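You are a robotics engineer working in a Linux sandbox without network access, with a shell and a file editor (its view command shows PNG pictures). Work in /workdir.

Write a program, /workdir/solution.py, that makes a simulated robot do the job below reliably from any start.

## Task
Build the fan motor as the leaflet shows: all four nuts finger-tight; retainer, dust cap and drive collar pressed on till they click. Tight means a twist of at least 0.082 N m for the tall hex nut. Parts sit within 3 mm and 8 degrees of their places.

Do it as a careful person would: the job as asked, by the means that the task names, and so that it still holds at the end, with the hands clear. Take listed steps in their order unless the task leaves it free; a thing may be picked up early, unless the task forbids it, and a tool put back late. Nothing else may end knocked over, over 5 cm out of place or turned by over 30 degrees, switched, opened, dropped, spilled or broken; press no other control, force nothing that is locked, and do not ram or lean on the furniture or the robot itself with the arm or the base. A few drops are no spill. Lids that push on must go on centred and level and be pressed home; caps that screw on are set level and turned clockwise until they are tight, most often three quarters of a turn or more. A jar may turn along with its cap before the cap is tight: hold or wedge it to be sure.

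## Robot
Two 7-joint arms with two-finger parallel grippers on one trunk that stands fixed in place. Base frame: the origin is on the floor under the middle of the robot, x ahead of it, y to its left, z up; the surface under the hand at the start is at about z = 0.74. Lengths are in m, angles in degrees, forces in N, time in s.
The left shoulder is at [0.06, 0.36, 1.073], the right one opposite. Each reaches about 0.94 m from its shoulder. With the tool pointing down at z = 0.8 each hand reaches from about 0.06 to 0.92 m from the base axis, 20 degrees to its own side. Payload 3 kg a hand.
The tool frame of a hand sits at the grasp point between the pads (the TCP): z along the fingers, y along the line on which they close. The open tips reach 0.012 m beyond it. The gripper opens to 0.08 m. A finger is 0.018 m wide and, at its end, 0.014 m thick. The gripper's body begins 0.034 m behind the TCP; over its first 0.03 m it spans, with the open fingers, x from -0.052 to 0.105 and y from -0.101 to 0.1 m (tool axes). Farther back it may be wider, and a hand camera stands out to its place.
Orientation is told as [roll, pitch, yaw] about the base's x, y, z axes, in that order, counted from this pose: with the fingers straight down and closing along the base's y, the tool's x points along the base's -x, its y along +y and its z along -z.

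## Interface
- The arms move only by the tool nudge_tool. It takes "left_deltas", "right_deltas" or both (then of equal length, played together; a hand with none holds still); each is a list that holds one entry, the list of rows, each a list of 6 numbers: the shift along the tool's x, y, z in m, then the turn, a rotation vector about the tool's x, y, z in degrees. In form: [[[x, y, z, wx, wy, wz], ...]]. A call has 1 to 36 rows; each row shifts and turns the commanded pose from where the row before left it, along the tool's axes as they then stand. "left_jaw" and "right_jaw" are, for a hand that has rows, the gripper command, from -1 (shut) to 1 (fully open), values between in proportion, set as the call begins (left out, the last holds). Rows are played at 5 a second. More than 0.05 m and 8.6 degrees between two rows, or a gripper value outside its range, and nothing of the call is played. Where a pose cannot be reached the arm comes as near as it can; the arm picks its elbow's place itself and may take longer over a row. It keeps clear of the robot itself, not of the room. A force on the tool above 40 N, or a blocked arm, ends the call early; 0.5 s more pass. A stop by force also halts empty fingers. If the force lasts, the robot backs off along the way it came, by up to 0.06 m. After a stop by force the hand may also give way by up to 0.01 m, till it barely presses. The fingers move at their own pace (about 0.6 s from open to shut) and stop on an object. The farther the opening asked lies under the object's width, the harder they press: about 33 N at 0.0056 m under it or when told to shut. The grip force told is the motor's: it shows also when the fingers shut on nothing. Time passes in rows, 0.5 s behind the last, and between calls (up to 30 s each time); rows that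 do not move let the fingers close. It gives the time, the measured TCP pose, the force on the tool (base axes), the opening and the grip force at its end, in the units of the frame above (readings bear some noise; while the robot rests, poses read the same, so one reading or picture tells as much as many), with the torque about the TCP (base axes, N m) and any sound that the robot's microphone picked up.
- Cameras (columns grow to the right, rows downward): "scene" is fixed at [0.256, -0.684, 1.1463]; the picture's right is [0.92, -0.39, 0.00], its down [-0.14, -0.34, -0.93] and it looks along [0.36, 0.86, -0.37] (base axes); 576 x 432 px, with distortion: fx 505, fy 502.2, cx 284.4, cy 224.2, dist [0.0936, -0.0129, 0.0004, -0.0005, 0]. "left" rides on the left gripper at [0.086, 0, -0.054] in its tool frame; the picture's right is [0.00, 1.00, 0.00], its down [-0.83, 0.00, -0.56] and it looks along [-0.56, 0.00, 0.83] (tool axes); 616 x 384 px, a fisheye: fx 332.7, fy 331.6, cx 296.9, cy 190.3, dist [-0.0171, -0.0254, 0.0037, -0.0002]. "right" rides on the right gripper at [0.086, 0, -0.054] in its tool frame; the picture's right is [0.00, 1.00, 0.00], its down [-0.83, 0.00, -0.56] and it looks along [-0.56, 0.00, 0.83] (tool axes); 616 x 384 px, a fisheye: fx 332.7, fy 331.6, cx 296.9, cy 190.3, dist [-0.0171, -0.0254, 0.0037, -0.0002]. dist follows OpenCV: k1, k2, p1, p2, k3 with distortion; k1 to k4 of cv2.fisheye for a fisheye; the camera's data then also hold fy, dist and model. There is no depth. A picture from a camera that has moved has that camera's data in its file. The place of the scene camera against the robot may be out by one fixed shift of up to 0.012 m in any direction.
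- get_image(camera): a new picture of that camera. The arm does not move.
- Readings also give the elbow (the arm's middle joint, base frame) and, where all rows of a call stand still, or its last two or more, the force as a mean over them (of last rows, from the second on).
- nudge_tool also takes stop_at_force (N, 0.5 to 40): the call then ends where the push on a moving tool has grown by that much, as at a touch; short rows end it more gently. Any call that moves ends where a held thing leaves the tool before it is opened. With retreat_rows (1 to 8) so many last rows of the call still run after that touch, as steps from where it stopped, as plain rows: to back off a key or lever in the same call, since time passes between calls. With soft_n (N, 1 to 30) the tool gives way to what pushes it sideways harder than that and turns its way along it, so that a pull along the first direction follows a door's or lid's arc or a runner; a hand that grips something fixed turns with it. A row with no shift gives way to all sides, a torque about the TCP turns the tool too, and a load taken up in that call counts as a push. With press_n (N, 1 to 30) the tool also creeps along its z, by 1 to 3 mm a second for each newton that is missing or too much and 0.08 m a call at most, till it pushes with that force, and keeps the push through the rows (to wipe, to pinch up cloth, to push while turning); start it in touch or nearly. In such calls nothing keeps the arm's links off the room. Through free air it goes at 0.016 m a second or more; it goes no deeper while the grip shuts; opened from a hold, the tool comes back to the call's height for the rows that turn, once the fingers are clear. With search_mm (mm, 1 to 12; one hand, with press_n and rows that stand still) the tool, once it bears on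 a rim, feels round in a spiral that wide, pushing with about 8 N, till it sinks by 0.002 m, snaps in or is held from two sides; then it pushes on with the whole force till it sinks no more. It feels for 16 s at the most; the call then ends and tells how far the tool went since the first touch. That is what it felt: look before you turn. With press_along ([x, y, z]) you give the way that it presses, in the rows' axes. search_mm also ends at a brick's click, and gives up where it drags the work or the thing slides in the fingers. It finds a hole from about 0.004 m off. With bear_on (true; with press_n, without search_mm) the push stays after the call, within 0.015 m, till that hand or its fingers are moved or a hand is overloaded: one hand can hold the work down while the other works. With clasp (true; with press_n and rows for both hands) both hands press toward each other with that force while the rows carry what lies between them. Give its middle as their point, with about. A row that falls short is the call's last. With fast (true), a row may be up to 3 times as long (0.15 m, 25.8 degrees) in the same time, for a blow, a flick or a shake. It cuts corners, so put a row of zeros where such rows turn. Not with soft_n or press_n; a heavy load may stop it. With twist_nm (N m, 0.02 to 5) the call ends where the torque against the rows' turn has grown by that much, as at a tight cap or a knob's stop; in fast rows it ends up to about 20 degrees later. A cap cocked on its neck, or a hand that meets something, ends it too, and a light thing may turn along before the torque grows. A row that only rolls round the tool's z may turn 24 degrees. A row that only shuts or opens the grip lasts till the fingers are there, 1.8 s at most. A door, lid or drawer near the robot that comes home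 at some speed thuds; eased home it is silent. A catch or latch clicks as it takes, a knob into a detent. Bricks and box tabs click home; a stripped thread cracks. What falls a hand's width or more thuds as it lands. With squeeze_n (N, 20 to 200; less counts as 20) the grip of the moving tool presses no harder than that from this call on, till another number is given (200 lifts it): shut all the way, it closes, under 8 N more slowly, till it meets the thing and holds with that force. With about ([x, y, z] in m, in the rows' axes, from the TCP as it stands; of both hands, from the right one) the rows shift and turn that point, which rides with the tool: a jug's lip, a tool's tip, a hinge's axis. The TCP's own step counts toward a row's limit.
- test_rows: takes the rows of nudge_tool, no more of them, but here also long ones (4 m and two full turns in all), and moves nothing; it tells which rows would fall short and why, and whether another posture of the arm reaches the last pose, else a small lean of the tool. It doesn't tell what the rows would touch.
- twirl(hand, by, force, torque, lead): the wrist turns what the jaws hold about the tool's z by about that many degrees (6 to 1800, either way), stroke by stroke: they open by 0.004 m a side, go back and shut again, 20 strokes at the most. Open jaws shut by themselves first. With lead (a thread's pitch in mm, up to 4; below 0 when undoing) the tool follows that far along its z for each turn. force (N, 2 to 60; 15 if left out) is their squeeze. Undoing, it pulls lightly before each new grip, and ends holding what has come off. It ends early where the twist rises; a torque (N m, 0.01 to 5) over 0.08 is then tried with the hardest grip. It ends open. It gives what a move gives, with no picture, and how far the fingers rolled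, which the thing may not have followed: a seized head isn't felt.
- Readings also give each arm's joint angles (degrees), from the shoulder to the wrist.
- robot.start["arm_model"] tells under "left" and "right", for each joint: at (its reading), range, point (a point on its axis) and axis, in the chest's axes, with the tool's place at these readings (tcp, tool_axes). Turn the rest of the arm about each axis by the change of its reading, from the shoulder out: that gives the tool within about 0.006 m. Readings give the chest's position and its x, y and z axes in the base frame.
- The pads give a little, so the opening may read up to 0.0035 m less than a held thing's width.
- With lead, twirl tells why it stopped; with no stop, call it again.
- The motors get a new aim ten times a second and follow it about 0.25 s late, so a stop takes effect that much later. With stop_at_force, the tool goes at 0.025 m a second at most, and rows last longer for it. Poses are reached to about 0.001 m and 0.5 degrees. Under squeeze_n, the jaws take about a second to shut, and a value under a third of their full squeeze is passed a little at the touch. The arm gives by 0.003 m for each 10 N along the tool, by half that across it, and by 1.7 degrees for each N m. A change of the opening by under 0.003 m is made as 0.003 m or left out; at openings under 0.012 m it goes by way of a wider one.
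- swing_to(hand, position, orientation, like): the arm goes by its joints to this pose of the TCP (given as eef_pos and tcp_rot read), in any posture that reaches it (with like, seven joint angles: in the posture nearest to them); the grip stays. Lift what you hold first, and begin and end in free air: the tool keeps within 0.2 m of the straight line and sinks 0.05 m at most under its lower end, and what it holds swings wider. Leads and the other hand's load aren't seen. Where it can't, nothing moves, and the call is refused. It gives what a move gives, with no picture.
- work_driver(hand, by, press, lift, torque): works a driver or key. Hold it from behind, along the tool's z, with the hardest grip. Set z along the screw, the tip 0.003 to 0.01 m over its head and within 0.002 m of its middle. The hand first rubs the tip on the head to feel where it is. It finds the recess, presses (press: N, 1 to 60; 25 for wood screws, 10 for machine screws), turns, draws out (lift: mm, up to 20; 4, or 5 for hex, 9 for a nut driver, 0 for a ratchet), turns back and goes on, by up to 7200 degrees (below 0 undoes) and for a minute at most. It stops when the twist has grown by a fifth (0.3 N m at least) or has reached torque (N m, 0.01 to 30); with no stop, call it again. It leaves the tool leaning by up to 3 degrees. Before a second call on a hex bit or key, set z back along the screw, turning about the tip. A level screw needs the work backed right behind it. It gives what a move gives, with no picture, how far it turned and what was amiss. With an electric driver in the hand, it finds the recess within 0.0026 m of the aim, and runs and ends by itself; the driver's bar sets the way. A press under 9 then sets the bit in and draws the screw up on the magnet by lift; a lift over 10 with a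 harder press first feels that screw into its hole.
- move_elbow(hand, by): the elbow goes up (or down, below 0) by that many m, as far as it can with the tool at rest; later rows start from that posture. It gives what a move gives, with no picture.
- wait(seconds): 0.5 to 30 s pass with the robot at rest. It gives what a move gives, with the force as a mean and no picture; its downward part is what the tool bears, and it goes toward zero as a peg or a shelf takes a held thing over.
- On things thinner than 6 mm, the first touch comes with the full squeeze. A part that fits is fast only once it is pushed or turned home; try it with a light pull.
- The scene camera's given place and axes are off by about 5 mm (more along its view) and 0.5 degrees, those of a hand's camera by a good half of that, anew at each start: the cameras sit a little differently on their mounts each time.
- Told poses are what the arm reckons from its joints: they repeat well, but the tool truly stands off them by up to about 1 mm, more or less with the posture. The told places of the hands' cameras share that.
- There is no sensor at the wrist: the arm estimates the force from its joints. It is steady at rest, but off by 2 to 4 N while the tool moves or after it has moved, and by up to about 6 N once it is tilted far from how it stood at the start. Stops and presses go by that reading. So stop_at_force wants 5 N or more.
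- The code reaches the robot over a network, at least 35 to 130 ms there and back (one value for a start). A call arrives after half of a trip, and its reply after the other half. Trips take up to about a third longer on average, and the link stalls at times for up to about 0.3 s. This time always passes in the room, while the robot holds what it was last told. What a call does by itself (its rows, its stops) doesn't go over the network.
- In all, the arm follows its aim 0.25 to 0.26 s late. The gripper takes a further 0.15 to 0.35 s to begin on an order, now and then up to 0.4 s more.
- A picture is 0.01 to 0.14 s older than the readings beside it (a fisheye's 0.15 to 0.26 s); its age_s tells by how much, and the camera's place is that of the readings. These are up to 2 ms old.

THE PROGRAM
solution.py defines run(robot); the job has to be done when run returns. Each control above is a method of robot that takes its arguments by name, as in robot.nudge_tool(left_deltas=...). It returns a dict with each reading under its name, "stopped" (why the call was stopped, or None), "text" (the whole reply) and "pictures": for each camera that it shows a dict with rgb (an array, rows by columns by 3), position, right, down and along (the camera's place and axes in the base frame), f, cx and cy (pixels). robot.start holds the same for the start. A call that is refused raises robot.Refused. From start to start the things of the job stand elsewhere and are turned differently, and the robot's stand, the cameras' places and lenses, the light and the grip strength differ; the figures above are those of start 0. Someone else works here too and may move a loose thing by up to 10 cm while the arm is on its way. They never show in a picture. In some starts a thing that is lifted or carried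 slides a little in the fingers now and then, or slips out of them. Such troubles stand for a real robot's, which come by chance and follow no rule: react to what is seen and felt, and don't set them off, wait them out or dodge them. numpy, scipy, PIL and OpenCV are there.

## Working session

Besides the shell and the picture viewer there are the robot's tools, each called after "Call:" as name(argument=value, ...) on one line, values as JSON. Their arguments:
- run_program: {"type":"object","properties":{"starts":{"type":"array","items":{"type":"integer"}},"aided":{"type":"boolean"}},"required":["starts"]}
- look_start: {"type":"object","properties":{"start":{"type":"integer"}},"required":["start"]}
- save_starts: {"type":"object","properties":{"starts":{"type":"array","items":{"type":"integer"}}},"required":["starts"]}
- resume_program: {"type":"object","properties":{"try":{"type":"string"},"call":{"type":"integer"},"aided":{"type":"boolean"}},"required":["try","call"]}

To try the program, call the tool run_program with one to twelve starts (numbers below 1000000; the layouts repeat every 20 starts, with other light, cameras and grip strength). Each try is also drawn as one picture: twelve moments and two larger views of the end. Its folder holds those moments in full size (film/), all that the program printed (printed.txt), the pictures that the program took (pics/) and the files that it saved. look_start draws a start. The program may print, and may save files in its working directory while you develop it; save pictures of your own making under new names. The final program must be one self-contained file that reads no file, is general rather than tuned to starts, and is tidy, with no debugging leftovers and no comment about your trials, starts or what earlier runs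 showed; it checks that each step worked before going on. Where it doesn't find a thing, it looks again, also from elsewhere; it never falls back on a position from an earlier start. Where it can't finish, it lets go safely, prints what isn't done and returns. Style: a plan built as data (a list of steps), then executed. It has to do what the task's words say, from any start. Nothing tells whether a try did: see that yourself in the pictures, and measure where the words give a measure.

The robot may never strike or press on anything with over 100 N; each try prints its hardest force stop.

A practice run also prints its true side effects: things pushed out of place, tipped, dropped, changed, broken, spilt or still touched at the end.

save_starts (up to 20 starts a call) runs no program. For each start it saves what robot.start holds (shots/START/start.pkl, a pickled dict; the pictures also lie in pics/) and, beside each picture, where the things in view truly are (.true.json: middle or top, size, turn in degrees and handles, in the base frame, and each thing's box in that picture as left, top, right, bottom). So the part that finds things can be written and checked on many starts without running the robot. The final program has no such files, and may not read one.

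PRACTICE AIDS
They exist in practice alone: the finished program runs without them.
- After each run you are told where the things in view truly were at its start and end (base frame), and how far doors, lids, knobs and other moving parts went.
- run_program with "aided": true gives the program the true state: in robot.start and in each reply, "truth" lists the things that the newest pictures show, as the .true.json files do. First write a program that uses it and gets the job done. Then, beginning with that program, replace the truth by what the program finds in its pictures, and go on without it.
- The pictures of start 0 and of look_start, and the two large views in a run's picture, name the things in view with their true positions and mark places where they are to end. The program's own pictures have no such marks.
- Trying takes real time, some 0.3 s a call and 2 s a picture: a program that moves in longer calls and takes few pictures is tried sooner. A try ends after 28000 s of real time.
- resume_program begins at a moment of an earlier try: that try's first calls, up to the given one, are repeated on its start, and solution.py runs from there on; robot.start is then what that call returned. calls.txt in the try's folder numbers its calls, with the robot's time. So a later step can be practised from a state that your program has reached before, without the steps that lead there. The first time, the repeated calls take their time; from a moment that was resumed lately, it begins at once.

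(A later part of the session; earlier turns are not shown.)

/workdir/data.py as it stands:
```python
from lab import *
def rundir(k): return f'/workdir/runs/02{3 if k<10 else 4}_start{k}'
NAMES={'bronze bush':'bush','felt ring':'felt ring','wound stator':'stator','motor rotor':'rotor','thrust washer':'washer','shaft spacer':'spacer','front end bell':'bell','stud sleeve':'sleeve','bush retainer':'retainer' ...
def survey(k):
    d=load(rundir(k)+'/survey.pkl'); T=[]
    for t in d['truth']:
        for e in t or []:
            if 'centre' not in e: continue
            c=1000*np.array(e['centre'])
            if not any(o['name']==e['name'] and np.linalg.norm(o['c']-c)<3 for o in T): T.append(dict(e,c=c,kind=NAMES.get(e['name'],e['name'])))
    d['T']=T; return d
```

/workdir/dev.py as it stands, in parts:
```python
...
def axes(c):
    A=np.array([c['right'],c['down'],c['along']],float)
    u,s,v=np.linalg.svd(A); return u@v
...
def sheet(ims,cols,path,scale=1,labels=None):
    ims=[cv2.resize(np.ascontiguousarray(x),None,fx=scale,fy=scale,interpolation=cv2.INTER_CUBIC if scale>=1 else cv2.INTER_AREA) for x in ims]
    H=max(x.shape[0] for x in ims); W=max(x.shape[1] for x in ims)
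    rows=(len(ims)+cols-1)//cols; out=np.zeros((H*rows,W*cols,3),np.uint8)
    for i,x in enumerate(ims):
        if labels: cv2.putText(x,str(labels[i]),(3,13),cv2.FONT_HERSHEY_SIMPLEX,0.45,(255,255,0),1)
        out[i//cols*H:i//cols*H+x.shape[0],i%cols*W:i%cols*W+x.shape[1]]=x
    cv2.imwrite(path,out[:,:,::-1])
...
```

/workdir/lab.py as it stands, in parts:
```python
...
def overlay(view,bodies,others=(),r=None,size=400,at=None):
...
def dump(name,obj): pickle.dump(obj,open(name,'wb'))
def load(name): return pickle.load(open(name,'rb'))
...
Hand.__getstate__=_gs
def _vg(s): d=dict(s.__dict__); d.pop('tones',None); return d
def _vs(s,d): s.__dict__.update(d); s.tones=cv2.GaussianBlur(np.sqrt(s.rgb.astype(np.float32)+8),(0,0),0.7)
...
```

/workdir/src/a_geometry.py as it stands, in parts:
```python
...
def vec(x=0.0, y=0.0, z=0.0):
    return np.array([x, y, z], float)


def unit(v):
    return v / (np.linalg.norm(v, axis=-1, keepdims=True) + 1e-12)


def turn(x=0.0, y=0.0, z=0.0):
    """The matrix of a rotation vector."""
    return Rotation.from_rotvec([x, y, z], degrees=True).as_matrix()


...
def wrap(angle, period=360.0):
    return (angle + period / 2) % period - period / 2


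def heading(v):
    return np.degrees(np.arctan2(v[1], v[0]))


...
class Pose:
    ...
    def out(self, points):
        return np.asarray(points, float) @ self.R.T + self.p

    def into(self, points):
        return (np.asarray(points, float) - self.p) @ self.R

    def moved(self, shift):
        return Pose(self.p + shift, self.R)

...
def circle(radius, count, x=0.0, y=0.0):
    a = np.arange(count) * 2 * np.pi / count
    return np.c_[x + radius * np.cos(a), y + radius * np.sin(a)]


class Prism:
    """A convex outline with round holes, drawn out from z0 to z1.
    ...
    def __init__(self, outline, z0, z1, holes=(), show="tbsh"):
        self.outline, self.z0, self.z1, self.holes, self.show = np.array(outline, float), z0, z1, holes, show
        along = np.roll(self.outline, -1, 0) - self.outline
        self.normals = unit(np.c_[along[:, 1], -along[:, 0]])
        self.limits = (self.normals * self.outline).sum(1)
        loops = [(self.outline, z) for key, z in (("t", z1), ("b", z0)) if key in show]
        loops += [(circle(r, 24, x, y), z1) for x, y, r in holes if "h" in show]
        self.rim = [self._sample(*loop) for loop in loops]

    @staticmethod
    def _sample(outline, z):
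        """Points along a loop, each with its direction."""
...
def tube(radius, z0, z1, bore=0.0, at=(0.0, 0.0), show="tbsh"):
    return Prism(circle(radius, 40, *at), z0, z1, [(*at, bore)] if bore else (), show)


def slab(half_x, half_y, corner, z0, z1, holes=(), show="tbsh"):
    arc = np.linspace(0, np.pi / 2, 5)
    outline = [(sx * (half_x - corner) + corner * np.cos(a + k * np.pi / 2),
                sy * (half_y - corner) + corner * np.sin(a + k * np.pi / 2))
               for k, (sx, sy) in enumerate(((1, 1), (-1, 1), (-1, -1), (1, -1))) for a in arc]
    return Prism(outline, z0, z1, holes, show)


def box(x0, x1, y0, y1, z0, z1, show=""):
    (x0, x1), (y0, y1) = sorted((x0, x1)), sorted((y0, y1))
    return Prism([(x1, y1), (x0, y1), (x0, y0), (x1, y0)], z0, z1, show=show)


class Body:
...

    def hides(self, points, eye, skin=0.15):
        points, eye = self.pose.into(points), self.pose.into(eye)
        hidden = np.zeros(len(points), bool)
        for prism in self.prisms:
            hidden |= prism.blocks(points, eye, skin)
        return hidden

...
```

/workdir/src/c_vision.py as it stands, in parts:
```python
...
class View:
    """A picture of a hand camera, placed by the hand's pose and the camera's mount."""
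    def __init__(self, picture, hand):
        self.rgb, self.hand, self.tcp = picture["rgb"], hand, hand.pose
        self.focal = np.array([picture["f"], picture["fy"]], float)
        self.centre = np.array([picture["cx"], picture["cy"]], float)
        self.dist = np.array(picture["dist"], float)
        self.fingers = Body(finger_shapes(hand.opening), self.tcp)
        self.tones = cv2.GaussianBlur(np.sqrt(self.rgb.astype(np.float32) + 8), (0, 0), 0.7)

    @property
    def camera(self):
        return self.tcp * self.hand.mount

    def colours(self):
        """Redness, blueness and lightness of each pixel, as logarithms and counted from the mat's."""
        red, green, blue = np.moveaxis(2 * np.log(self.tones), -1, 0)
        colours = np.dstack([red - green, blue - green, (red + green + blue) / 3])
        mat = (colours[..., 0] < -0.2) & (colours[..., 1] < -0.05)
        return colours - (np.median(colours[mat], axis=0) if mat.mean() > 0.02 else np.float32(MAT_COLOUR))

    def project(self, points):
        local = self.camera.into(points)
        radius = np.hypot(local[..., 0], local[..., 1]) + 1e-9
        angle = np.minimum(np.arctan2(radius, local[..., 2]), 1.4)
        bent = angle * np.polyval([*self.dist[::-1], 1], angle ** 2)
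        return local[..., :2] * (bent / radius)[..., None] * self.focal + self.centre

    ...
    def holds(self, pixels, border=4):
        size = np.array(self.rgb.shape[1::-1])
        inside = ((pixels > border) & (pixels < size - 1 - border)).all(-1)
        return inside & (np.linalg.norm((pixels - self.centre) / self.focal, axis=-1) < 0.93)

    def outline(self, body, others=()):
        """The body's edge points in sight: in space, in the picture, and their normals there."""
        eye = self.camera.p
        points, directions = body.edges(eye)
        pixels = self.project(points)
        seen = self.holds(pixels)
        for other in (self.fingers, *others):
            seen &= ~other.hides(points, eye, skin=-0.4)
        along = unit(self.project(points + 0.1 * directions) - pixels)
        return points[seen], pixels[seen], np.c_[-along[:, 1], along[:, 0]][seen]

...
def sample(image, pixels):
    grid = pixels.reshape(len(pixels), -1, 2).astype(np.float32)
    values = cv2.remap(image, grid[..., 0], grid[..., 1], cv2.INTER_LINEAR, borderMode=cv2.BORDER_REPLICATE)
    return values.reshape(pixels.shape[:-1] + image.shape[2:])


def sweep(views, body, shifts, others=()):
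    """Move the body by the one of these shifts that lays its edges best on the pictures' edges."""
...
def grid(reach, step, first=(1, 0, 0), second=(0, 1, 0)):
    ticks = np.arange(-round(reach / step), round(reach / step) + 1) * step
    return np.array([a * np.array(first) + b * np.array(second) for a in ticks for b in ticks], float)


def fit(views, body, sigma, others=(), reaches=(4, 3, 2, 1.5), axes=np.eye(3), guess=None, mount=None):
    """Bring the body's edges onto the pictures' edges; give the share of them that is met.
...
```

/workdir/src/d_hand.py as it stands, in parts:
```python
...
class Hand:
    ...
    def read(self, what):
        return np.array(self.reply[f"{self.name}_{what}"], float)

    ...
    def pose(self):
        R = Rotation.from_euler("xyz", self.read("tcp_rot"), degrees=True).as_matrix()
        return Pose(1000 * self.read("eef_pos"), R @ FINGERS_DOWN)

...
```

View /workdir/v/t.png

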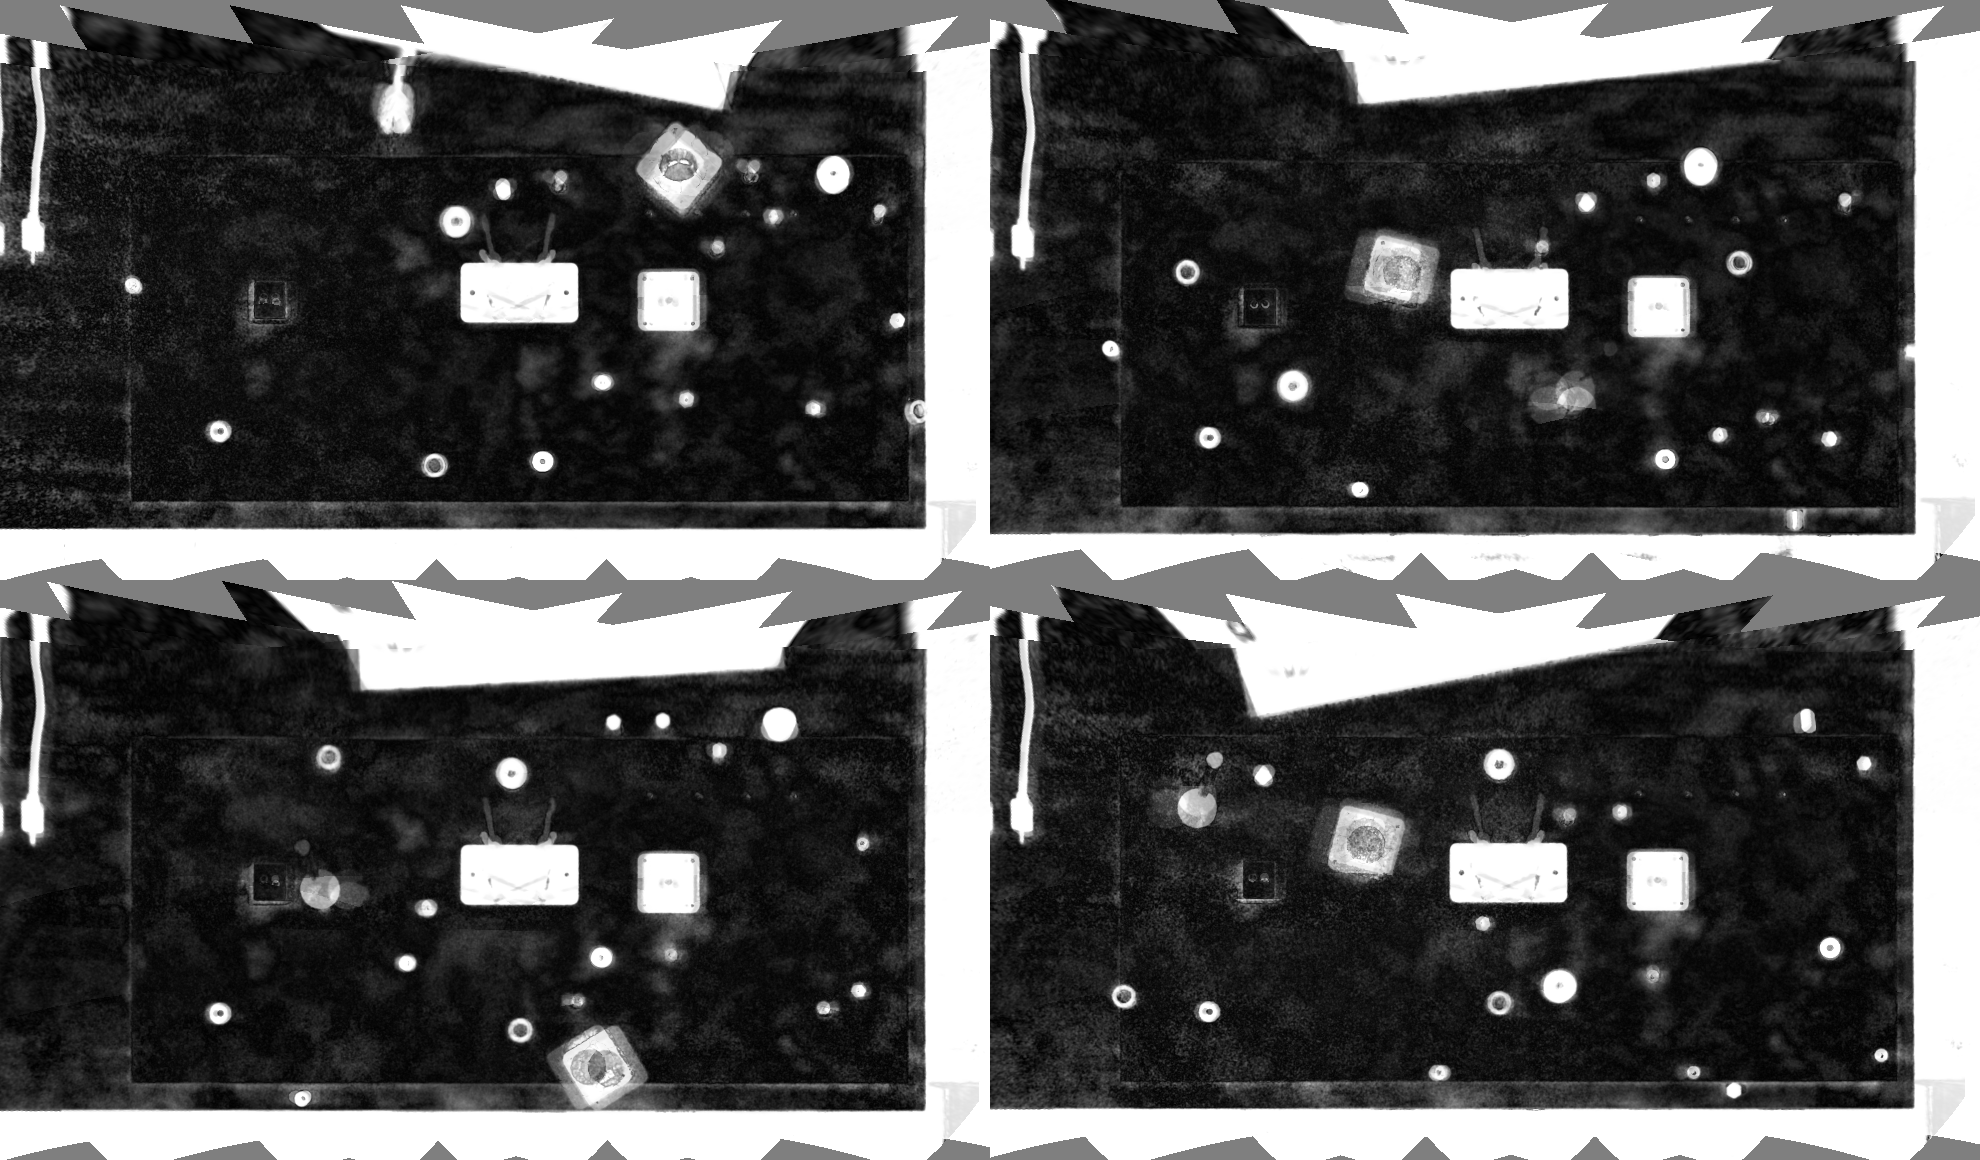

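```bash
cd /workdir && python3 - <<'E'
s=open('src/a_geometry.py').read()
s=s.replace('''        self.rim = [self._sample(*loop) for loop in loops]
''','''        self.rim = [self._sample(*loop) for loop in loops]
        self.corners = np.vstack([np.c_[self.outline, np.full(len(self.outline), z)] for z in (z0, z1)])
''')
s=s.replace('''    def hides(self, points, eye, skin=0.15):
        points, eye = self.pose.into(points)''','''    @property
    def corners(self):
        return self.pose.out(np.vstack([prism.corners for prism in self.prisms]))

    def hides(self, points, eye, skin=0.15):
        points, eye = self.pose.into(points)''')
open('src/a_geometry.py','w').write(s)
E
cat > src/b_shapes.py <<'E'
# ---------------------------------------------------------------- the parts of the motor, and the hand

STUD_PITCH, STUD_TOP, SHAFT_LENGTH = 23.2, 75.6, 106.1
STUDS = [(x * STUD_PITCH, y * STUD_PITCH) for x, y in ((1, 1), (-1, -1), (1, -1), (-1, 1))]
TIP = 12.0  # how far the fingertips reach beyond the TCP


@dataclass
class Kind:
    prisms: list        # its shape, with z up from its foot
    colour: tuple       # as View.colours tells it
    count: int
    width: float        # between the fingers
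    middle: float       # the height of the middle of its bulk
    tips: float         # the height of the fingertips when it is held for fitting
    period: float = 0   # the turn after which it looks the same; 0 if it is round


def seat(floor):
    """The ring that holds a bush and its felt ring, on a plate whose top is at floor."""
    return [tube(14.9, floor, floor + 6.4, 12.3, show="b"), tube(12.3, floor, floor + 3.4, 7.3, show="")]


METAL = (0.31, 0.15, 0.35)
KINDS = {
    "base": Kind([slab(29.2, 58.3, 6.4, 0, 4.7, [(0, 47.1, 3.05), (0, -47.1, 3.05)], "th"), *seat(4.7),
                  *[tube(5.8, 4.7, 23.2, at=at, show="ts") for at in STUDS],
                  *[tube(2.5, 23.2, STUD_TOP, at=at, show="") for at in STUDS]], METAL, 1, 58.4, 3, 1, 180),
    "stator": Kind([slab(29.15, 29.15, 6.2, 8.3, 25.8, [(*at, 2.7) for at in STUDS]), tube(26, 25.8, 33.5, 17.5, show="")],
                   (0.78, -0.32, -0.1), 1, 58.3, 25, 14, 90),
    "bell": Kind([slab(29.2, 29.2, 6.2, 0, 4.9, [(*at, 2.75) for at in STUDS], "tbh"), *seat(4.9)], METAL, 1, 58.4, 3, 0.5, 90),
    "rotor": Kind([tube(16.3, 20.5, 35.7), tube(4.0, 0, 20.5, show="s"), tube(3.95, 35.7, SHAFT_LENGTH, show="ts")],
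                  METAL, 1, 8, 28, 85),
    "retainer": Kind([tube(14.85, 0.3, 9.6, 5.05)], METAL, 1, 29.7, 5, 4),
    "cap": Kind([tube(14.85, 0.5, 9.6, 4.7)], (-0.25, 0.7, -0.1), 1, 29.7, 5, 4),
    "felt ring": Kind([tube(11.6, 0.5, 8.6, 7.4)], (0.33, 0.04, 0.55), 2, 23.2, 4.5, 3),
    "washer": Kind([tube(9.4, 0.3, 3.4, 4.4)], (1.02, 0.02, -0.15), 1, 18.8, 2, -1),
    "collar": Kind([tube(9.95, 0.4, 9.1, 4.2)], (0.9, -0.4, 0.1), 1, 19.9, 5, 3),
    "bush": Kind([tube(7.0, 0.4, 13.5, 4.1)], (0.56, -0.38, -0.1), 2, 14, 7, 8.3),
    "spacer": Kind([tube(7.0, 0.4, 13.1, 4.4)], (0.31, 0.11, 0.5), 1, 14, 6.7, 5),
    "sleeve": Kind([tube(5.9, 0.4, 18.4, 2.75)], (0.29, 0.13, -0.8), 4, 11.8, 9.4, 9),
    "nut": Kind([Prism(circle(7.05, 6), 0, 12.0, [(0, 0, 2.55)])], METAL, 4, 12.2, 6, 5, 60),
}


class Part(Body):
    def __init__(self, name, pose):
        super().__init__(KINDS[name].prisms, pose)
        self.name, self.kind = name, KINDS[name]

    @property
    def middle(self):
        return self.pose.out([0, 0, self.kind.middle])

    @property
    def radius(self):
        return float(np.linalg.norm(self.prisms[0].outline, axis=1).max())


def finger_shapes(opening):
    """The two fingers in tool axes."""
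    gap = opening / 2
    return [shape for side in (-1, 1) for shape in (box(-9, 9, side * gap, side * (gap + 14.5), -10, TIP),
                                                    box(-10.5, 10.5, side * (gap + 4), side * (gap + 27), -36, -10))]
E
sed -i '1s/^/from dataclasses import dataclass\n\n/' src/a_geometry.py
cat > src/e_bench.py <<'E'
# ---------------------------------------------------------------- the bench: what lies where

MAP_CORNER, MAP_SIZE = np.array([150.0, -700.0]), (950, 1500)  # maps have cells of 1 mm
MAT_THICKNESS, PEG_HEIGHT = 8.0, 7.5
WOOD = np.float32([0.48, -0.15])
SIZE_GROUPS = [["base"], ["stator", "bell"], ["rotor"], ["retainer", "cap"], ["felt ring", "washer", "collar"],
               ["bush", "spacer", "sleeve", "nut"]]


def cells(points):
    return tuple(np.clip(np.round(points[..., k] - MAP_CORNER[k]).astype(int), 0, MAP_SIZE[k] - 1) for k in (0, 1))


def disc(radius):
    return cv2.getStructuringElement(cv2.MORPH_ELLIPSE, (2 * int(radius) + 1,) * 2)


def stamp(chart, points, value, margin=0):
    """Raise the chart to value wherever the outline of these points covers it."""
    hull = cv2.convexHull(np.int32(cells(points)[::-1]).T.copy())
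    x, y, width, height = cv2.boundingRect(hull)
    left, top = max(x - margin, 0), max(y - margin, 0)
    window = chart[top:y + height + margin, left:x + width + margin]
    cover = cv2.dilate(cv2.fillConvexPoly(np.zeros(window.shape, np.uint8), hull - (left, top), 1), disc(margin)) > 0
    window[cover] = np.maximum(window[cover], value)


def largest(mask, radius):
    """The largest patch of a mask, without what is too thin for this radius."""
    mask = cv2.morphologyEx(mask.astype(np.uint8), cv2.MORPH_OPEN, disc(radius))
    count, labels, stats, _ = cv2.connectedComponentsWithStats(mask)
    return labels == (1 + stats[1:, cv2.CC_STAT_AREA].argmax() if count > 1 else -1)


def plan_view(views, z):
    """A map of the colours on level z, in which the steepest views count most; NaN where none sees it."""
    x, y = np.indices(MAP_SIZE)[:, ::5, ::5] + 2.0
    points = np.dstack([x + MAP_CORNER[0], y + MAP_CORNER[1], np.full(x.shape, z)])
    colours, weights = np.zeros((*MAP_SIZE, 3), np.float32), np.zeros((*MAP_SIZE, 1), np.float32)
    for view in views:
        pixels = view.project(points)
        clear = view.holds(pixels, 8) & (pixels[..., 1] < view.centre[1] + 0.25 * view.focal[1])
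        weight = np.float32(clear * np.maximum(unit(view.camera.p - points)[..., 2], 0) ** 12)
        pixels, weight = (cv2.resize(chart, MAP_SIZE[::-1]) for chart in (np.float32(pixels), weight))
        colours += weight[..., None] * sample(view.colours, pixels)
        weights += weight[..., None]
    return colours / np.where(weights > 0, weights, np.nan)


def find_mat(views, z):
    """The middle of the mat's top with its long side along y, and its half sizes."""
    colours = plan_view(views, z)
    green = largest((np.hypot(colours[..., 0], colours[..., 1]) < 0.2) & (colours[..., 2] > -0.9), 6)
    if green.sum() < 50000:
        return None
    (x, y), size, angle = cv2.minAreaRect(np.argwhere(green).astype(np.float32))
    yaw = wrap(angle, 90)
    size = size if abs(wrap(angle - yaw, 180)) < 45 else size[::-1]
    return Pose([*(MAP_CORNER + (x, y)), z], turn(z=yaw)), np.array(size) / 2


def colour_match(views, part):
    """How well (0 to 1) the pictures show the part's colour where it should be."""
    shares = []
    for view in views:
        hull = cv2.convexHull(np.int32(np.round(view.project(part.pose.out(part.prisms[0].corners)))))
        inside = cv2.fillConvexPoly(np.zeros(view.rgb.shape[:2], np.uint8), hull, 1) > 0
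        off = np.linalg.norm((view.colours[inside] - part.kind.colour) / (0.15, 0.15, 0.65), axis=1)
        shares.append(np.sum(off < 1) / (len(off) + 1))
    return min(1.0, np.mean(shares) / 0.12)


def free_to_move(part, shift, lift, tilt):
    """How far each of a part's six coordinates may stray in a fit, in its own axes."""
    return shift, shift, lift, tilt, tilt, 8 if part.kind.period else 0.01


class Bench:
    """The mat, the loose parts, and a map of how high everything else stands."""

    def __init__(self, mat, half):
        self.mat, self.half, self.parts = mat, half, []
        self.fixed = np.zeros(MAP_SIZE, np.float32)

    def inset(self, points):
        """How far inside the mat's edge these points lie."""
        return (self.half - np.abs(self.mat.into(points)[..., :2])).min(-1)

    def outward(self, point):
        """The heading from the mat toward its nearest edge."""
        local = self.mat.into(point)[:2]
        axis = (self.half - np.abs(local)).argmin()
        return heading(self.mat.R[:, axis] * np.sign(local[axis]))

    def oddness(self, views, lift):
        """Maps of how little each cell, at this lift above the mat, looks like mat or wood, and of the table."""
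        colours = plan_view(views, self.mat.p[2] + lift)
        inset = self.inset(np.dstack([*(np.indices(MAP_SIZE) + MAP_CORNER[:, None, None]), np.zeros(MAP_SIZE)]))
        chroma, light, edge = colours[..., :2], np.nan_to_num(colours[..., 2]), 5 + lift
        woody = np.clip(chroma @ WOOD / (WOOD @ WOOD), np.where(inset < -edge, 0.9, -0.15), np.where(inset > edge, 0.15, 1.1))
        odd = np.nan_to_num(np.linalg.norm(chroma - woody[..., None] * WOOD, axis=-1) / 0.16, nan=1)
        dark = cv2.morphologyEx(light, cv2.MORPH_BLACKHAT, np.ones((21, 21), np.uint8)) / 0.5 - 0.4
        odd = np.clip(np.maximum(odd, dark), 0, 1).astype(np.float32)
        top = np.argwhere(largest(odd < 0.5, 5))
        near, (right, left) = np.percentile(top[:, 0], 0.05), np.percentile(top[:, 1], [0.05, 99.95])
        table = np.zeros(MAP_SIZE, bool)
        table[int(near):, int(right):int(left) + 1] = True
        return odd * table, inset

    @staticmethod
    def spots(odd, radius, count):
        """The likeliest places for a thing of this radius."""
        inner, outer = np.pad(disc(radius), 5).astype(np.float32), disc(int(radius) + 5).astype(np.float32)
        response = cv2.filter2D(odd, -1, inner / inner.sum() - 0.8 * (outer - inner) / (outer - inner).sum())
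        places = []
        while len(places) < count and response.max() > 0.2:
            i, j = np.unravel_index(response.argmax(), MAP_SIZE)
            cv2.circle(response, (int(j), int(i)), int(1.3 * radius + 2), 0, -1)
            places.append(MAP_CORNER + (i, j))
        return places

    def stances(self, name, spot, upright):
        """The poses in which a part might rest with its middle over this spot."""
        kind, point = KINDS[name], vec(*spot)
        inset, radius = self.inset(point), Part(name, Pose()).radius
        floors = [0.0] * bool(inset > -5) + [-MAT_THICKNESS] * bool(inset < 5)
        if upright:
            floors += [PEG_HEIGHT] * (name in ("washer", "bell"))
            turns = [turn(z=yaw) for yaw in np.arange(0, kind.period or 1, 10)]
        elif radius < 8 or name == "rotor":
            tilt, ways = (97, range(0, 360, 8)) if name == "rotor" else (90, self.outward(point) + np.arange(-90, 90, 15))
            turns = [turn(z=way) @ turn(y=tilt) @ turn(z=30) for way in ways]
        else:
            way, floors = self.outward(point), [-MAT_THICKNESS] * bool(abs(inset) < radius)
            turns = [turn(z=way) @ turn(y=tilt) @ turn(z=yaw) for yaw in np.arange(0, kind.period or 1, 10)
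                     for tilt in np.degrees(np.arcsin(np.minimum(MAT_THICKNESS / radius / np.array([1.8, 1.4, 1.1]), 0.8)))]
        return [Pose([*(spot - kind.middle * R[:2, 2]), self.mat.p[2] + floor - Part(name, Pose(R=R)).corners[:, 2].min()], R)
                for R in turns for floor in floors]

    def try_part(self, views, name, spot, upright, eyes=3):
        """The part that fits the pictures best at this spot, and its score."""
        point = vec(*spot, self.mat.p[2] + KINDS[name].middle)
        views = sorted((view for view in views if view.shows(point)), key=lambda view: np.linalg.norm(view.camera.p - point))[:eyes]
        parts = [Part(name, pose) for pose in self.stances(name, spot, upright)]
        if not views or not parts or colour_match(views, parts[len(parts) // 2]) < 0.1:
            return 0.0, None
        shifts = grid(4 + parts[0].radius / 8, 1)
        scores = [sweep(views[:2], part, shifts) for part in parts]
        best = []
        for part in (parts[k] for k in np.argsort(scores)[-2:]):
            share = fit(views, part, free_to_move(part, 3, 0.5 if upright else 3, 0.05 if upright else 6), axes=part.pose.R)
            best.append((share * colour_match(views, part), part))
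        return max(best, key=lambda found: found[0])

    def survey(self, views, wanted, known=()):
        """Find the wanted parts (a count for each name); whatever else stands out is an obstacle."""
        (low, inset), (high, _) = self.oddness(views, 6), self.oddness(views, 30)
        wanted, taken, self.parts = dict(wanted), np.zeros(MAP_SIZE, np.float32), []
        for body in known:
            stamp(taken, body.corners, 1, 4)
        for group in SIZE_GROUPS:
            radius = np.mean([np.linalg.norm(KINDS[name].prisms[0].outline, axis=1).min() for name in group])
            for upright in (True, False):
                found = []
                for name in (name for name in group if wanted.get(name)):
                    chart = (high if upright and KINDS[name].middle > 20 else low) * (1 - taken)
                    for spot in self.spots(chart, 45 if name == "base" else radius, sum(wanted.get(n, 0) for n in group) + 6):
                        found.append(self.try_part(views, name, spot, upright))
                for score, part in sorted(found, key=lambda pair: -pair[0]):
                    if score > 0.5 and wanted[part.name] and not taken[cells(part.middle)]:
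                        wanted[part.name] -= 1
                        self.parts.append(part)
                        part.score = score
                        for prism in part.prisms:
                            stamp(taken, part.pose.out(prism.corners), 1, 4 if part.radius < 15 else 8)
        rest = cv2.morphologyEx(np.uint8(low * (1 - taken) > 0.55), cv2.MORPH_OPEN, disc(1))
        depth = cv2.distanceTransform(cv2.dilate(rest, disc(2)), cv2.DIST_L2, 5)
        floor = self.mat.p[2] - MAT_THICKNESS * (inset < -1)
        self.fixed = np.float32(floor + np.where(depth > 0, np.minimum(8 + 2.2 * depth, 280), 0))
E
python3 - <<'E'
s=open('/workdir/src/c_vision.py').read()
s=s.replace('''    def colours(self):''','''    @cached_property
    def colours(self):''')
s=s.replace('''    def outline(self, body''','''    def shows(self, point):
        return self.holds(self.project(point), 25) and not self.fingers.hides(point[None], self.camera.p, -6)[0]

    def outline(self, body''')
open('/workdir/src/c_vision.py','w').write(s)
s=open('/workdir/src/a_geometry.py').read()
s=s.replace('from dataclasses import dataclass\n','from dataclasses import dataclass\nfrom functools import cached_property\n')
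open('/workdir/src/a_geometry.py','w').write(s)
s=open('/workdir/lab.py').read()
s=s.replace("d.pop('tones',None);","d.pop('tones',None); d.pop('colours',None);")
open('/workdir/lab.py','w').write(s)
E
cat > t1.py <<'E'
from data import *
from collections import Counter
def one(k):
    d=load(f'v/s{k}.pkl'); t=time.time(); B=Bench(*find_mat(d['over']+d['views'],748)); B.survey(d['views'],{n:K.count for n,K in KINDS.items()})
    c=Counter(p.name for p in B.parts); miss={n:K.count-c[n] for n,K in KINDS.items() if K.count-c[n]}; bad=[]
    for T in d['T']:
        e=[(np.linalg.norm((p.pose.out([0,0,53.5]) if p.name=='rotor' else p.middle)[:2]-T['c'][:2]),p) for p in B.parts if p.name==T['kind']]
        if not e: continue
        dist,p=min(e,key=lambda a:a[0])
        if dist>2.5 or abs(p.pose.tilt-(T.get('tilt') or 0))>6: bad.append((T['kind'],T['c'].round().tolist(),T.get('tilt'),round(dist,1),round(p.pose.tilt)))
    dump(f'v/b{k}.pkl',B)
    return f"{k} {time.time()-t:.0f}s miss {miss} bad {bad} low {[(p.name,round(p.score,2),p.middle.round().tolist(),round(p.pose.tilt)) for p in B.parts if p.score<.62 or p.pose.tilt>3]}"
if __name__=='__main__':
    from multiprocessing import Pool
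    cv2.setNumThreads(1)
    with Pool(2) as P:
        for r in P.imap(one,[int(a) for a in sys.argv[1:]] or range(20)): print(r,flush=True)
E
OMP_NUM_THREADS=1 python3 t1.py 0 2 18 9
```

```text
0 9s miss {'base': 1, 'stator': 1, 'felt ring': 1, 'collar': 1} bad [('felt ring', [536.0, 0.0, 752.0], 0, np.float64(470.3), 0)] low []
2 8s miss {'base': 1, 'stator': 1, 'felt ring': 1} bad [('bush', [597.0, -133.0, 755.0], 0, np.float64(0.2), 90), ('felt ring', [568.0, -447.0, 749.0], 28, np.float64(484.8), 0)] low [('rotor', 0.75, [863.0, 73.0, 758.0], 100), ('bush', 0.54, [597.0, -133.0, 754.0], 90)]
18 8s miss {'base': 1, 'stator': 1} bad [] low [('sleeve', 0.87, [314.0, -136.0, 745.0], 90), ('nut', 0.78, [486.0, -254.0, 745.0], 89)]
9 9s miss {'base': 1, 'stator': 1, 'cap': 1} bad [] low []
```

```bash
cd /workdir && python3 - <<'E'
s=open('src/b_shapes.py').read()
s=s.replace('''[(*at, 2.7) for at in STUDS]), tube(26, 25.8, 33.5, 17.5, show="")],
                   (0.78''','''[(*at, 2.7) for at in STUDS]),
                    tube(26, 0, 8.3, 17.5, show=""), tube(26, 25.8, 33.5, 17.5, show="")], (0.78''')
open('src/b_shapes.py','w').write(s)
s=open('src/e_bench.py').read()
s=s.replace('''        return [Pose([*(spot - kind.middle * R[:2, 2]), self.mat.p[2] + floor - Part(name, Pose(R=R)).corners[:, 2].min()], R)
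                for R in turns for floor in floors]''','''        return [Part(name, Pose(R=R)).resting(spot, self.mat.p[2] + floor) for R in turns for floor in floors]''')
s=s.replace('45 if name == "base"','58 if name == "base"')
open('src/e_bench.py','w').write(s)
s=open('src/b_shapes.py').read()
s=s.replace('''

def finger_shapes''','''
    def resting(self, spot, floor):
        """Its pose, turned as it is, with its middle over this spot and its lowest point on this floor."""
        return self.pose.moved([*(spot[:2] - self.middle[:2]), floor - min(self.corners[:, 2].min(), self.pose.p[2])])


def finger_shapes''')
open('src/b_shapes.py','w').write(s)
E
cat > t2.py <<'E'
from data import *
import lab
k=int(sys.argv[1]); d=load(f'v/s{k}.pkl'); B=Bench(*find_mat(d['over']+d['views'],748))
tp=Bench.try_part
def f(s,views,name,spot,upright,**kw):
    sc,p=tp(s,views,name,spot,upright,**kw)
    if name in sys.argv[2:]:
        point=vec(*spot,752); vs=sorted((v for v in views if v.shows(point)),key=lambda v:np.linalg.norm(v.camera.p-point))[:3]
        col=np.median([sample(v.colours,v.project(point+np.c_[circle(8,12),np.full(12,4)])) for v in vs],(0,1)) if vs else None
        print(name,upright,spot,round(sc,2),p and (round(colour_match(vs,p),2),p.pose.p,round(p.pose.tilt)),col)
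    return sc,p
Bench.try_part=f
B.survey(d['views'],{n:K.count for n,K in KINDS.items()})
E
python3 t2.py 0 base stator 'felt ring' collar | head -50; python3 t2.py 9 cap | head -4;  python3 t2.py 2 bush | grep -v None
```

```text
base True [440. 799.] 0.0 None None
base True [636.  95.] 0.82 (1.0, array([637.04, 100.02, 748.2 ]), 0) [0.31 0.16 0.44]
base True [708. 741.] 0.4 (1.0, array([716.99, 732.66, 741.17]), 0) [0.33 0.07 0.61]
base True [845. 147.] 0.34 (1.0, array([837.98, 153.14, 740.43]), 0) [0.32 0.13 0.65]
base True [ 868. -185.] 0.3 (1.0, array([ 854.81, -191.4 ,  739.07]), 0) [0.32 0.11 0.17]
base True [ 933. -260.] 0.34 (1.0, array([ 929.87, -259.18,  740.18]), 0) [0.32 0.12 0.19]
base True [465. 185.] 0.06 (np.float64(0.2), array([475.85, 176.72, 748.33]), 0) [ 0.66 -0.11 -0.44]
stator True [624. -52.] 0.0 None [0.32 0.14 0.13]
stator True [478. 182.] 0.4 (np.float64(0.56), array([478.93, 179.94, 747.79]), 0) [ 0.08 -0.02 -0.81]
stator True [621. 352.] 0.0 None [ 0.47 -0.14  0.19]
stator True [436. 734.] 0.0 None None
stator True [ 869. -273.] 0.0 None [ 0.49 -0.17  0.21]
stator True [ 826. -200.] 0.0 None [0.34 0.12 0.55]
stator True [680. 729.] 0.0 None [ 0.41 -0.03  0.13]
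stator True [811. 172.] 0.0 None [0.33 0.13 0.4 ]
stator False [481. 181.] 0.0 None [ 0.08  0.03 -0.78]
stator False [626. 357.] 0.0 None [ 0.48 -0.16  0.11]
stator False [430. 762.] 0.0 None None
stator False [833. 167.] 0.0 None [0.31 0.13 0.66]
stator False [ 853. -201.] 0.0 None [0.32 0.13 0.64]
stator False [689. 760.] 0.0 None [0.31 0.09 0.56]
stator False [ 912. -273.] 0.0 None [0.33 0.11 0.33]
felt ring True [ 653. -132.] 0.0 None [ 0.27 -0.3  -0.36]
felt ring True [499. 400.] 0.03 (np.float64(0.12), array([500.51, 399.18, 747.73]), 0) [ 0.98  0.01 -0.24]
felt ring True [643. 199.] 0.27 (1.0, array([647.22, 200.75, 748.03]), 0) [ 0.27  0.03 -0.24]
felt ring True [531. 107.] 0.0 None [ 0.29 -0.28 -0.52]
felt ring True [675.   7.] 0.0 None [ 0.02  0.02 -0.33]
felt ring True [570. 467.] 0.89 (1.0, array([570.03, 469.09, 747.94]), 0) [0.32 0.03 0.52]
felt ring True [ 767. -157.] 0.0 None [ 0.85 -0.57  0.  ]
felt ring True [732.  47.] 0.28 (1.0, array([727.78,  43.98, 749.34]), 0) [ 0.08  0.03 -0.13]
felt ring True [ 533. -190.] 0.27 (np.float64(0.97), array([ 537.65, -193.46,  748.7 ]), 0) [ 0.08  0.03 -0.25]
felt ring True [ 439. -168.] 0.06 (np.float64(0.16), array([ 434.59, -168.05,  748.45]), 0) [ 0.06  0.03 -0.14]
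collar True [ 653. -132.] 0.0 None [ 0.27 -0.3  -0.36]
collar True [499. 400.] 0.0 None [ 0.98  0.01 -0.24]
collar True [643. 199.] 0.0 None [ 0.27  0.03 -0.24]
collar True [531. 107.] 0.0 None [ 0.29 -0.28 -0.52]
collar True [675.   7.] 0.0 None [ 0.02  0.02 -0.33]
collar True [570. 467.] 0.0 None [0.32 0.03 0.52]
collar True [ 767. -157.] 0.32 (np.float64(0.33), array([ 762.85, -156.13,  748.36]), 0) [ 0.85 -0.57  0.  ]
collar True [732.  47.] 0.0 None [ 0.08  0.03 -0.13]
collar True [ 533. -190.] 0.0 None [ 0.08  0.03 -0.25]
collar True [ 439. -168.] 0.0 None [ 0.06  0.03 -0.14]
felt ring False [ 653. -132.] 0.0 None [ 0.27 -0.3  -0.36]
felt ring False [643. 199.] 0.0 None [ 0.27  0.03 -0.24]
felt ring False [531. 107.] 0.0 None [ 0.29 -0.28 -0.52]
felt ring False [675.   7.] 0.0 None [ 0.02  0.02 -0.33]
felt ring False [ 767. -157.] 0.0 None [ 0.85 -0.57  0.  ]
felt ring False [732.  47.] 0.0 None [ 0.08  0.03 -0.13]
felt ring False [ 533. -190.] 0.0 None [ 0.08  0.03 -0.25]
felt ring False [ 439. -168.] 0.06 (np.float64(0.16), array([ 436.95, -168.74,  744.06]), 13) [ 0.06  0.03 -0.14]
cap True [752. 290.] 0.0 None [0.34 0.03 0.52]
cap True [481.  98.] 0.0 None [0.32 0.05 0.57]
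cap True [553.  18.] 0.0 None [ 0.84 -0.36  0.14]
cap True [739. 108.] 0.0 None [0.36 0.11 0.12]
bush True [785. -35.] 0.95 (1.0, array([788.86, -33.87, 747.96]), 0) [ 0.26 -0.33 -0.39]
bush True [795. -33.] 0.95 (1.0, array([788.87, -33.87, 747.97]), 0) [ 0.22 -0.15 -0.24]
bush False [ 598. -137.] 0.54 (1.0, array([ 603.98, -132.12,  753.72]), 90) [ 0.14 -0.05 -0.22]
```

```bash
cd /workdir && python3 - <<'E'
s=open('src/e_bench.py').read()
a=s.index('    @staticmethod\n    def spots'); b=s.index('    def stances')
s=s[:a]+'''    @staticmethod
    def spots(odd, name):
        """The likeliest places on the map for a part of this name."""
        prism = KINDS[name].prisms[0]
        radius, bore = prism.limits.max(), max([r for x, y, r in prism.holes if x == y == 0], default=0)
        distance = np.hypot(*(np.indices((2 * int(radius) + 13,) * 2) - int(radius) - 6))
        inner, outer = (distance >= bore) & (distance < radius), (distance > radius + 1) & (distance < radius + 6)
        response, places = cv2.filter2D(odd, -1, np.float32(inner / inner.sum() - 0.8 * outer / outer.sum())), []
        while len(places) < 25 and response.max() > 0.25:
            i, j = np.unravel_index(response.argmax(), MAP_SIZE)
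            cv2.circle(response, (int(j), int(i)), int(1.3 * radius + 2), 0, -1)
            places.append(MAP_CORNER + (i, j))
        return places

'''+s[b:]
s=s.replace('''            radius = np.mean([np.linalg.norm(KINDS[name].prisms[0].outline, axis=1).min() for name in group])
''','')
s=s.replace('''                    for spot in self.spots(chart, 58 if name == "base" else radius, sum(wanted.get(n, 0) for n in group) + 6):
                        found.append(self.try_part(views, name, spot, upright))''','''                    found += [self.try_part(views, name, spot, upright) for spot in self.spots(chart, name)]''')
s=s.replace('grid(4 + parts[0].radius / 8, 1)','grid(6 + parts[0].radius / 10, 1)')
s=s.replace('''cv2.convexHull(np.int32(np.round(view.project(part.pose.out(part.prisms[0].corners)))))''','''cv2.convexHull(np.int32(np.round(view.project(part.pose.out(part.prisms[part.name == "stator"].corners)))))''')
open('src/e_bench.py','w').write(s)
s=open('src/b_shapes.py').read()
s=s.replace('''tube(26, 0, 8.3, 17.5, show=""), tube(26, 25.8, 33.5, 17.5, show="")]''','''tube(26, 25.8, 33.5, 17.5, show=""), tube(26, 0, 8.3, 17.5, show="")]''').replace('(0.9, -0.4, 0.1)','(0.86, -0.5, 0.05)')
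open('src/b_shapes.py','w').write(s)
E
OMP_NUM_THREADS=1 python3 t1.py | sed 's/np.float64//g'
```

```text
0 13s miss {} bad [] low []
1 13s miss {} bad [] low []
2 15s miss {} bad [('felt ring', [568.0, -447.0, 749.0], 28, (484.8), 0)] low [('rotor', 0.75, [863.0, 73.0, 758.0], 100), ('felt ring', 0.56, [742.0, 631.0, 745.0], 0)]
3 15s miss {} bad [] low [('sleeve', 0.5, [841.0, 169.0, 750.0], 0), ('spacer', 0.75, [463.0, 437.0, 748.0], 84)]
4 14s miss {} bad [] low [('stator', (0.6), [488.0, -135.0, 773.0], 0), ('collar', (0.54), [422.0, -363.0, 751.0], 0), ('nut', 0.64, [586.0, -403.0, 745.0], 96)]
5 12s miss {} bad [] low [('stator', (0.61), [694.0, 275.0, 772.0], 0)]
6 14s miss {'stator': 1} bad [] low []
7 14s miss {'stator': 1} bad [] low [('sleeve', 0.6, [704.0, 113.0, 757.0], 0)]
8 15s miss {} bad [] low []
9 14s miss {} bad [] low [('cap', 0.82, [790.0, -160.0, 749.0], 19)]
10 13s miss {} bad [] low []
11 14s miss {} bad [('nut', [416.0, -204.0, 746.0], 90, (1.3), 0)] low [('nut', 0.56, [416.0, -203.0, 746.0], 0)]
12 16s miss {} bad [] low [('stator', (0.51), [602.0, 269.0, 773.0], 0), ('felt ring', 0.9, [323.0, -157.0, 750.0], 38)]
13 15s miss {} bad [] low []
14 14s miss {'stator': 1} bad [('bush', [793.0, -248.0, 746.0], 90, (0.6), 0)] low [('bush', 0.55, [793.0, -249.0, 746.0], 0)]
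15 17s miss {} bad [] low [('stator', (0.51), [586.0, 141.0, 773.0], 0)]
16 15s miss {} bad [] low []
17 15s miss {} bad [] low [('nut', 0.54, [360.0, -314.0, 745.0], 0)]
18 16s miss {'stator': 1} bad [] low [('sleeve', 0.87, [314.0, -136.0, 745.0], 90), ('nut', 0.78, [486.0, -254.0, 745.0], 89)]
19 16s miss {} bad [] low [('felt ring', 0.91, [423.0, 207.0, 751.0], 40)]
```

```bash
cd /workdir && python3 - <<'E'
s=open('src/e_bench.py').read()
s=s.replace('part.prisms[part.name == "stator"]','part.prisms[0]')
s=s.replace('''            for upright in (True, False):
                found = []
''','''            found = []
            for upright, enough in ((True, 0.72), (False, 0.45)):
''')
s=s.replace('''score > 0.5 and wanted''','''score > enough and wanted''')
s=s.replace('''* (1 - taken)
                    found''','''* (1 - taken) * (inset > -170)
                    found''')
open('src/e_bench.py','w').write(s)
s=open('src/b_shapes.py').read()
s=s.replace('(0.78, -0.32, -0.1)','BLACK').replace('(0.29, 0.13, -0.8)','BLACK').replace('METAL = (0.31, 0.15, 0.35)','METAL, BLACK = (0.31, 0.15, 0.35), (0.29, 0.13, -0.8)')
open('src/b_shapes.py','w').write(s)
E
cat > t3.py <<'E'
from data import *
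ims=[];lab=[]
for k in range(20):
    d=load(f'v/s{k}.pkl'); B=load(f'v/b{k}.pkl')
    for p in B.parts:
        if p.score<float(sys.argv[1]) or p.pose.tilt>3:
            vs=sorted((v for v in d['views'] if v.shows(p.middle)),key=lambda v:np.linalg.norm(v.camera.p-p.middle))
            ims.append(overlay(vs[0],[p],size=230)); lab.append(f'{k} {p.name} {p.score:.2f} {p.pose.tilt:.0f}')
sheet(ims,8,'v/t.png',1,lab)
E
OMP_NUM_THREADS=1 python3 t1.py | sed 's/np.float64//g' | grep -v 'miss {} bad \[\] low \[\]' | cut -c1-150; python3 t3.py .72
```

```text
2 15s miss {} bad [] low [('rotor', 0.75, [863.0, 73.0, 758.0], 100), ('felt ring', 0.83, [568.0, -448.0, 749.0], 28)]
3 21s miss {} bad [] low [('spacer', 0.75, [463.0, 437.0, 748.0], 84), ('sleeve', 0.5, [841.0, 169.0, 750.0], 0)]
4 16s miss {} bad [] low [('collar', 0.97, [422.0, -364.0, 750.0], 38), ('nut', 0.64, [586.0, -403.0, 745.0], 96)]
6 15s miss {'stator': 1} bad [] low []
7 18s miss {} bad [] low [('stator', 0.59, [539.0, 287.0, 773.0], 0), ('sleeve', 0.6, [704.0, 113.0, 757.0], 0)]
9 17s miss {} bad [] low [('cap', 0.82, [790.0, -160.0, 749.0], 19)]
11 15s miss {} bad [('nut', [416.0, -204.0, 746.0], 90, (0.2), 83)] low [('nut', 0.85, [416.0, -204.0, 747.0], 83)]
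12 15s miss {} bad [] low [('felt ring', 0.9, [323.0, -157.0, 750.0], 38)]
14 15s miss {} bad [('stator', [662.0, 195.0, 765.0], 0, (2.5), 0)] low [('stator', 0.45, [661.0, 197.0, 773.0], 0), ('bush', 0.91, [793.0, -248.0, 74
15 19s miss {} bad [] low [('stator', 0.61, [586.0, 141.0, 773.0], 0)]
17 14s miss {} bad [] low [('nut', 0.81, [359.0, -315.0, 747.0], 80)]
18 15s miss {} bad [] low [('sleeve', 0.87, [314.0, -136.0, 745.0], 90), ('nut', 0.78, [486.0, -254.0, 745.0], 89)]
19 14s miss {} bad [] low [('felt ring', 0.91, [423.0, 207.0, 751.0], 40)]
```

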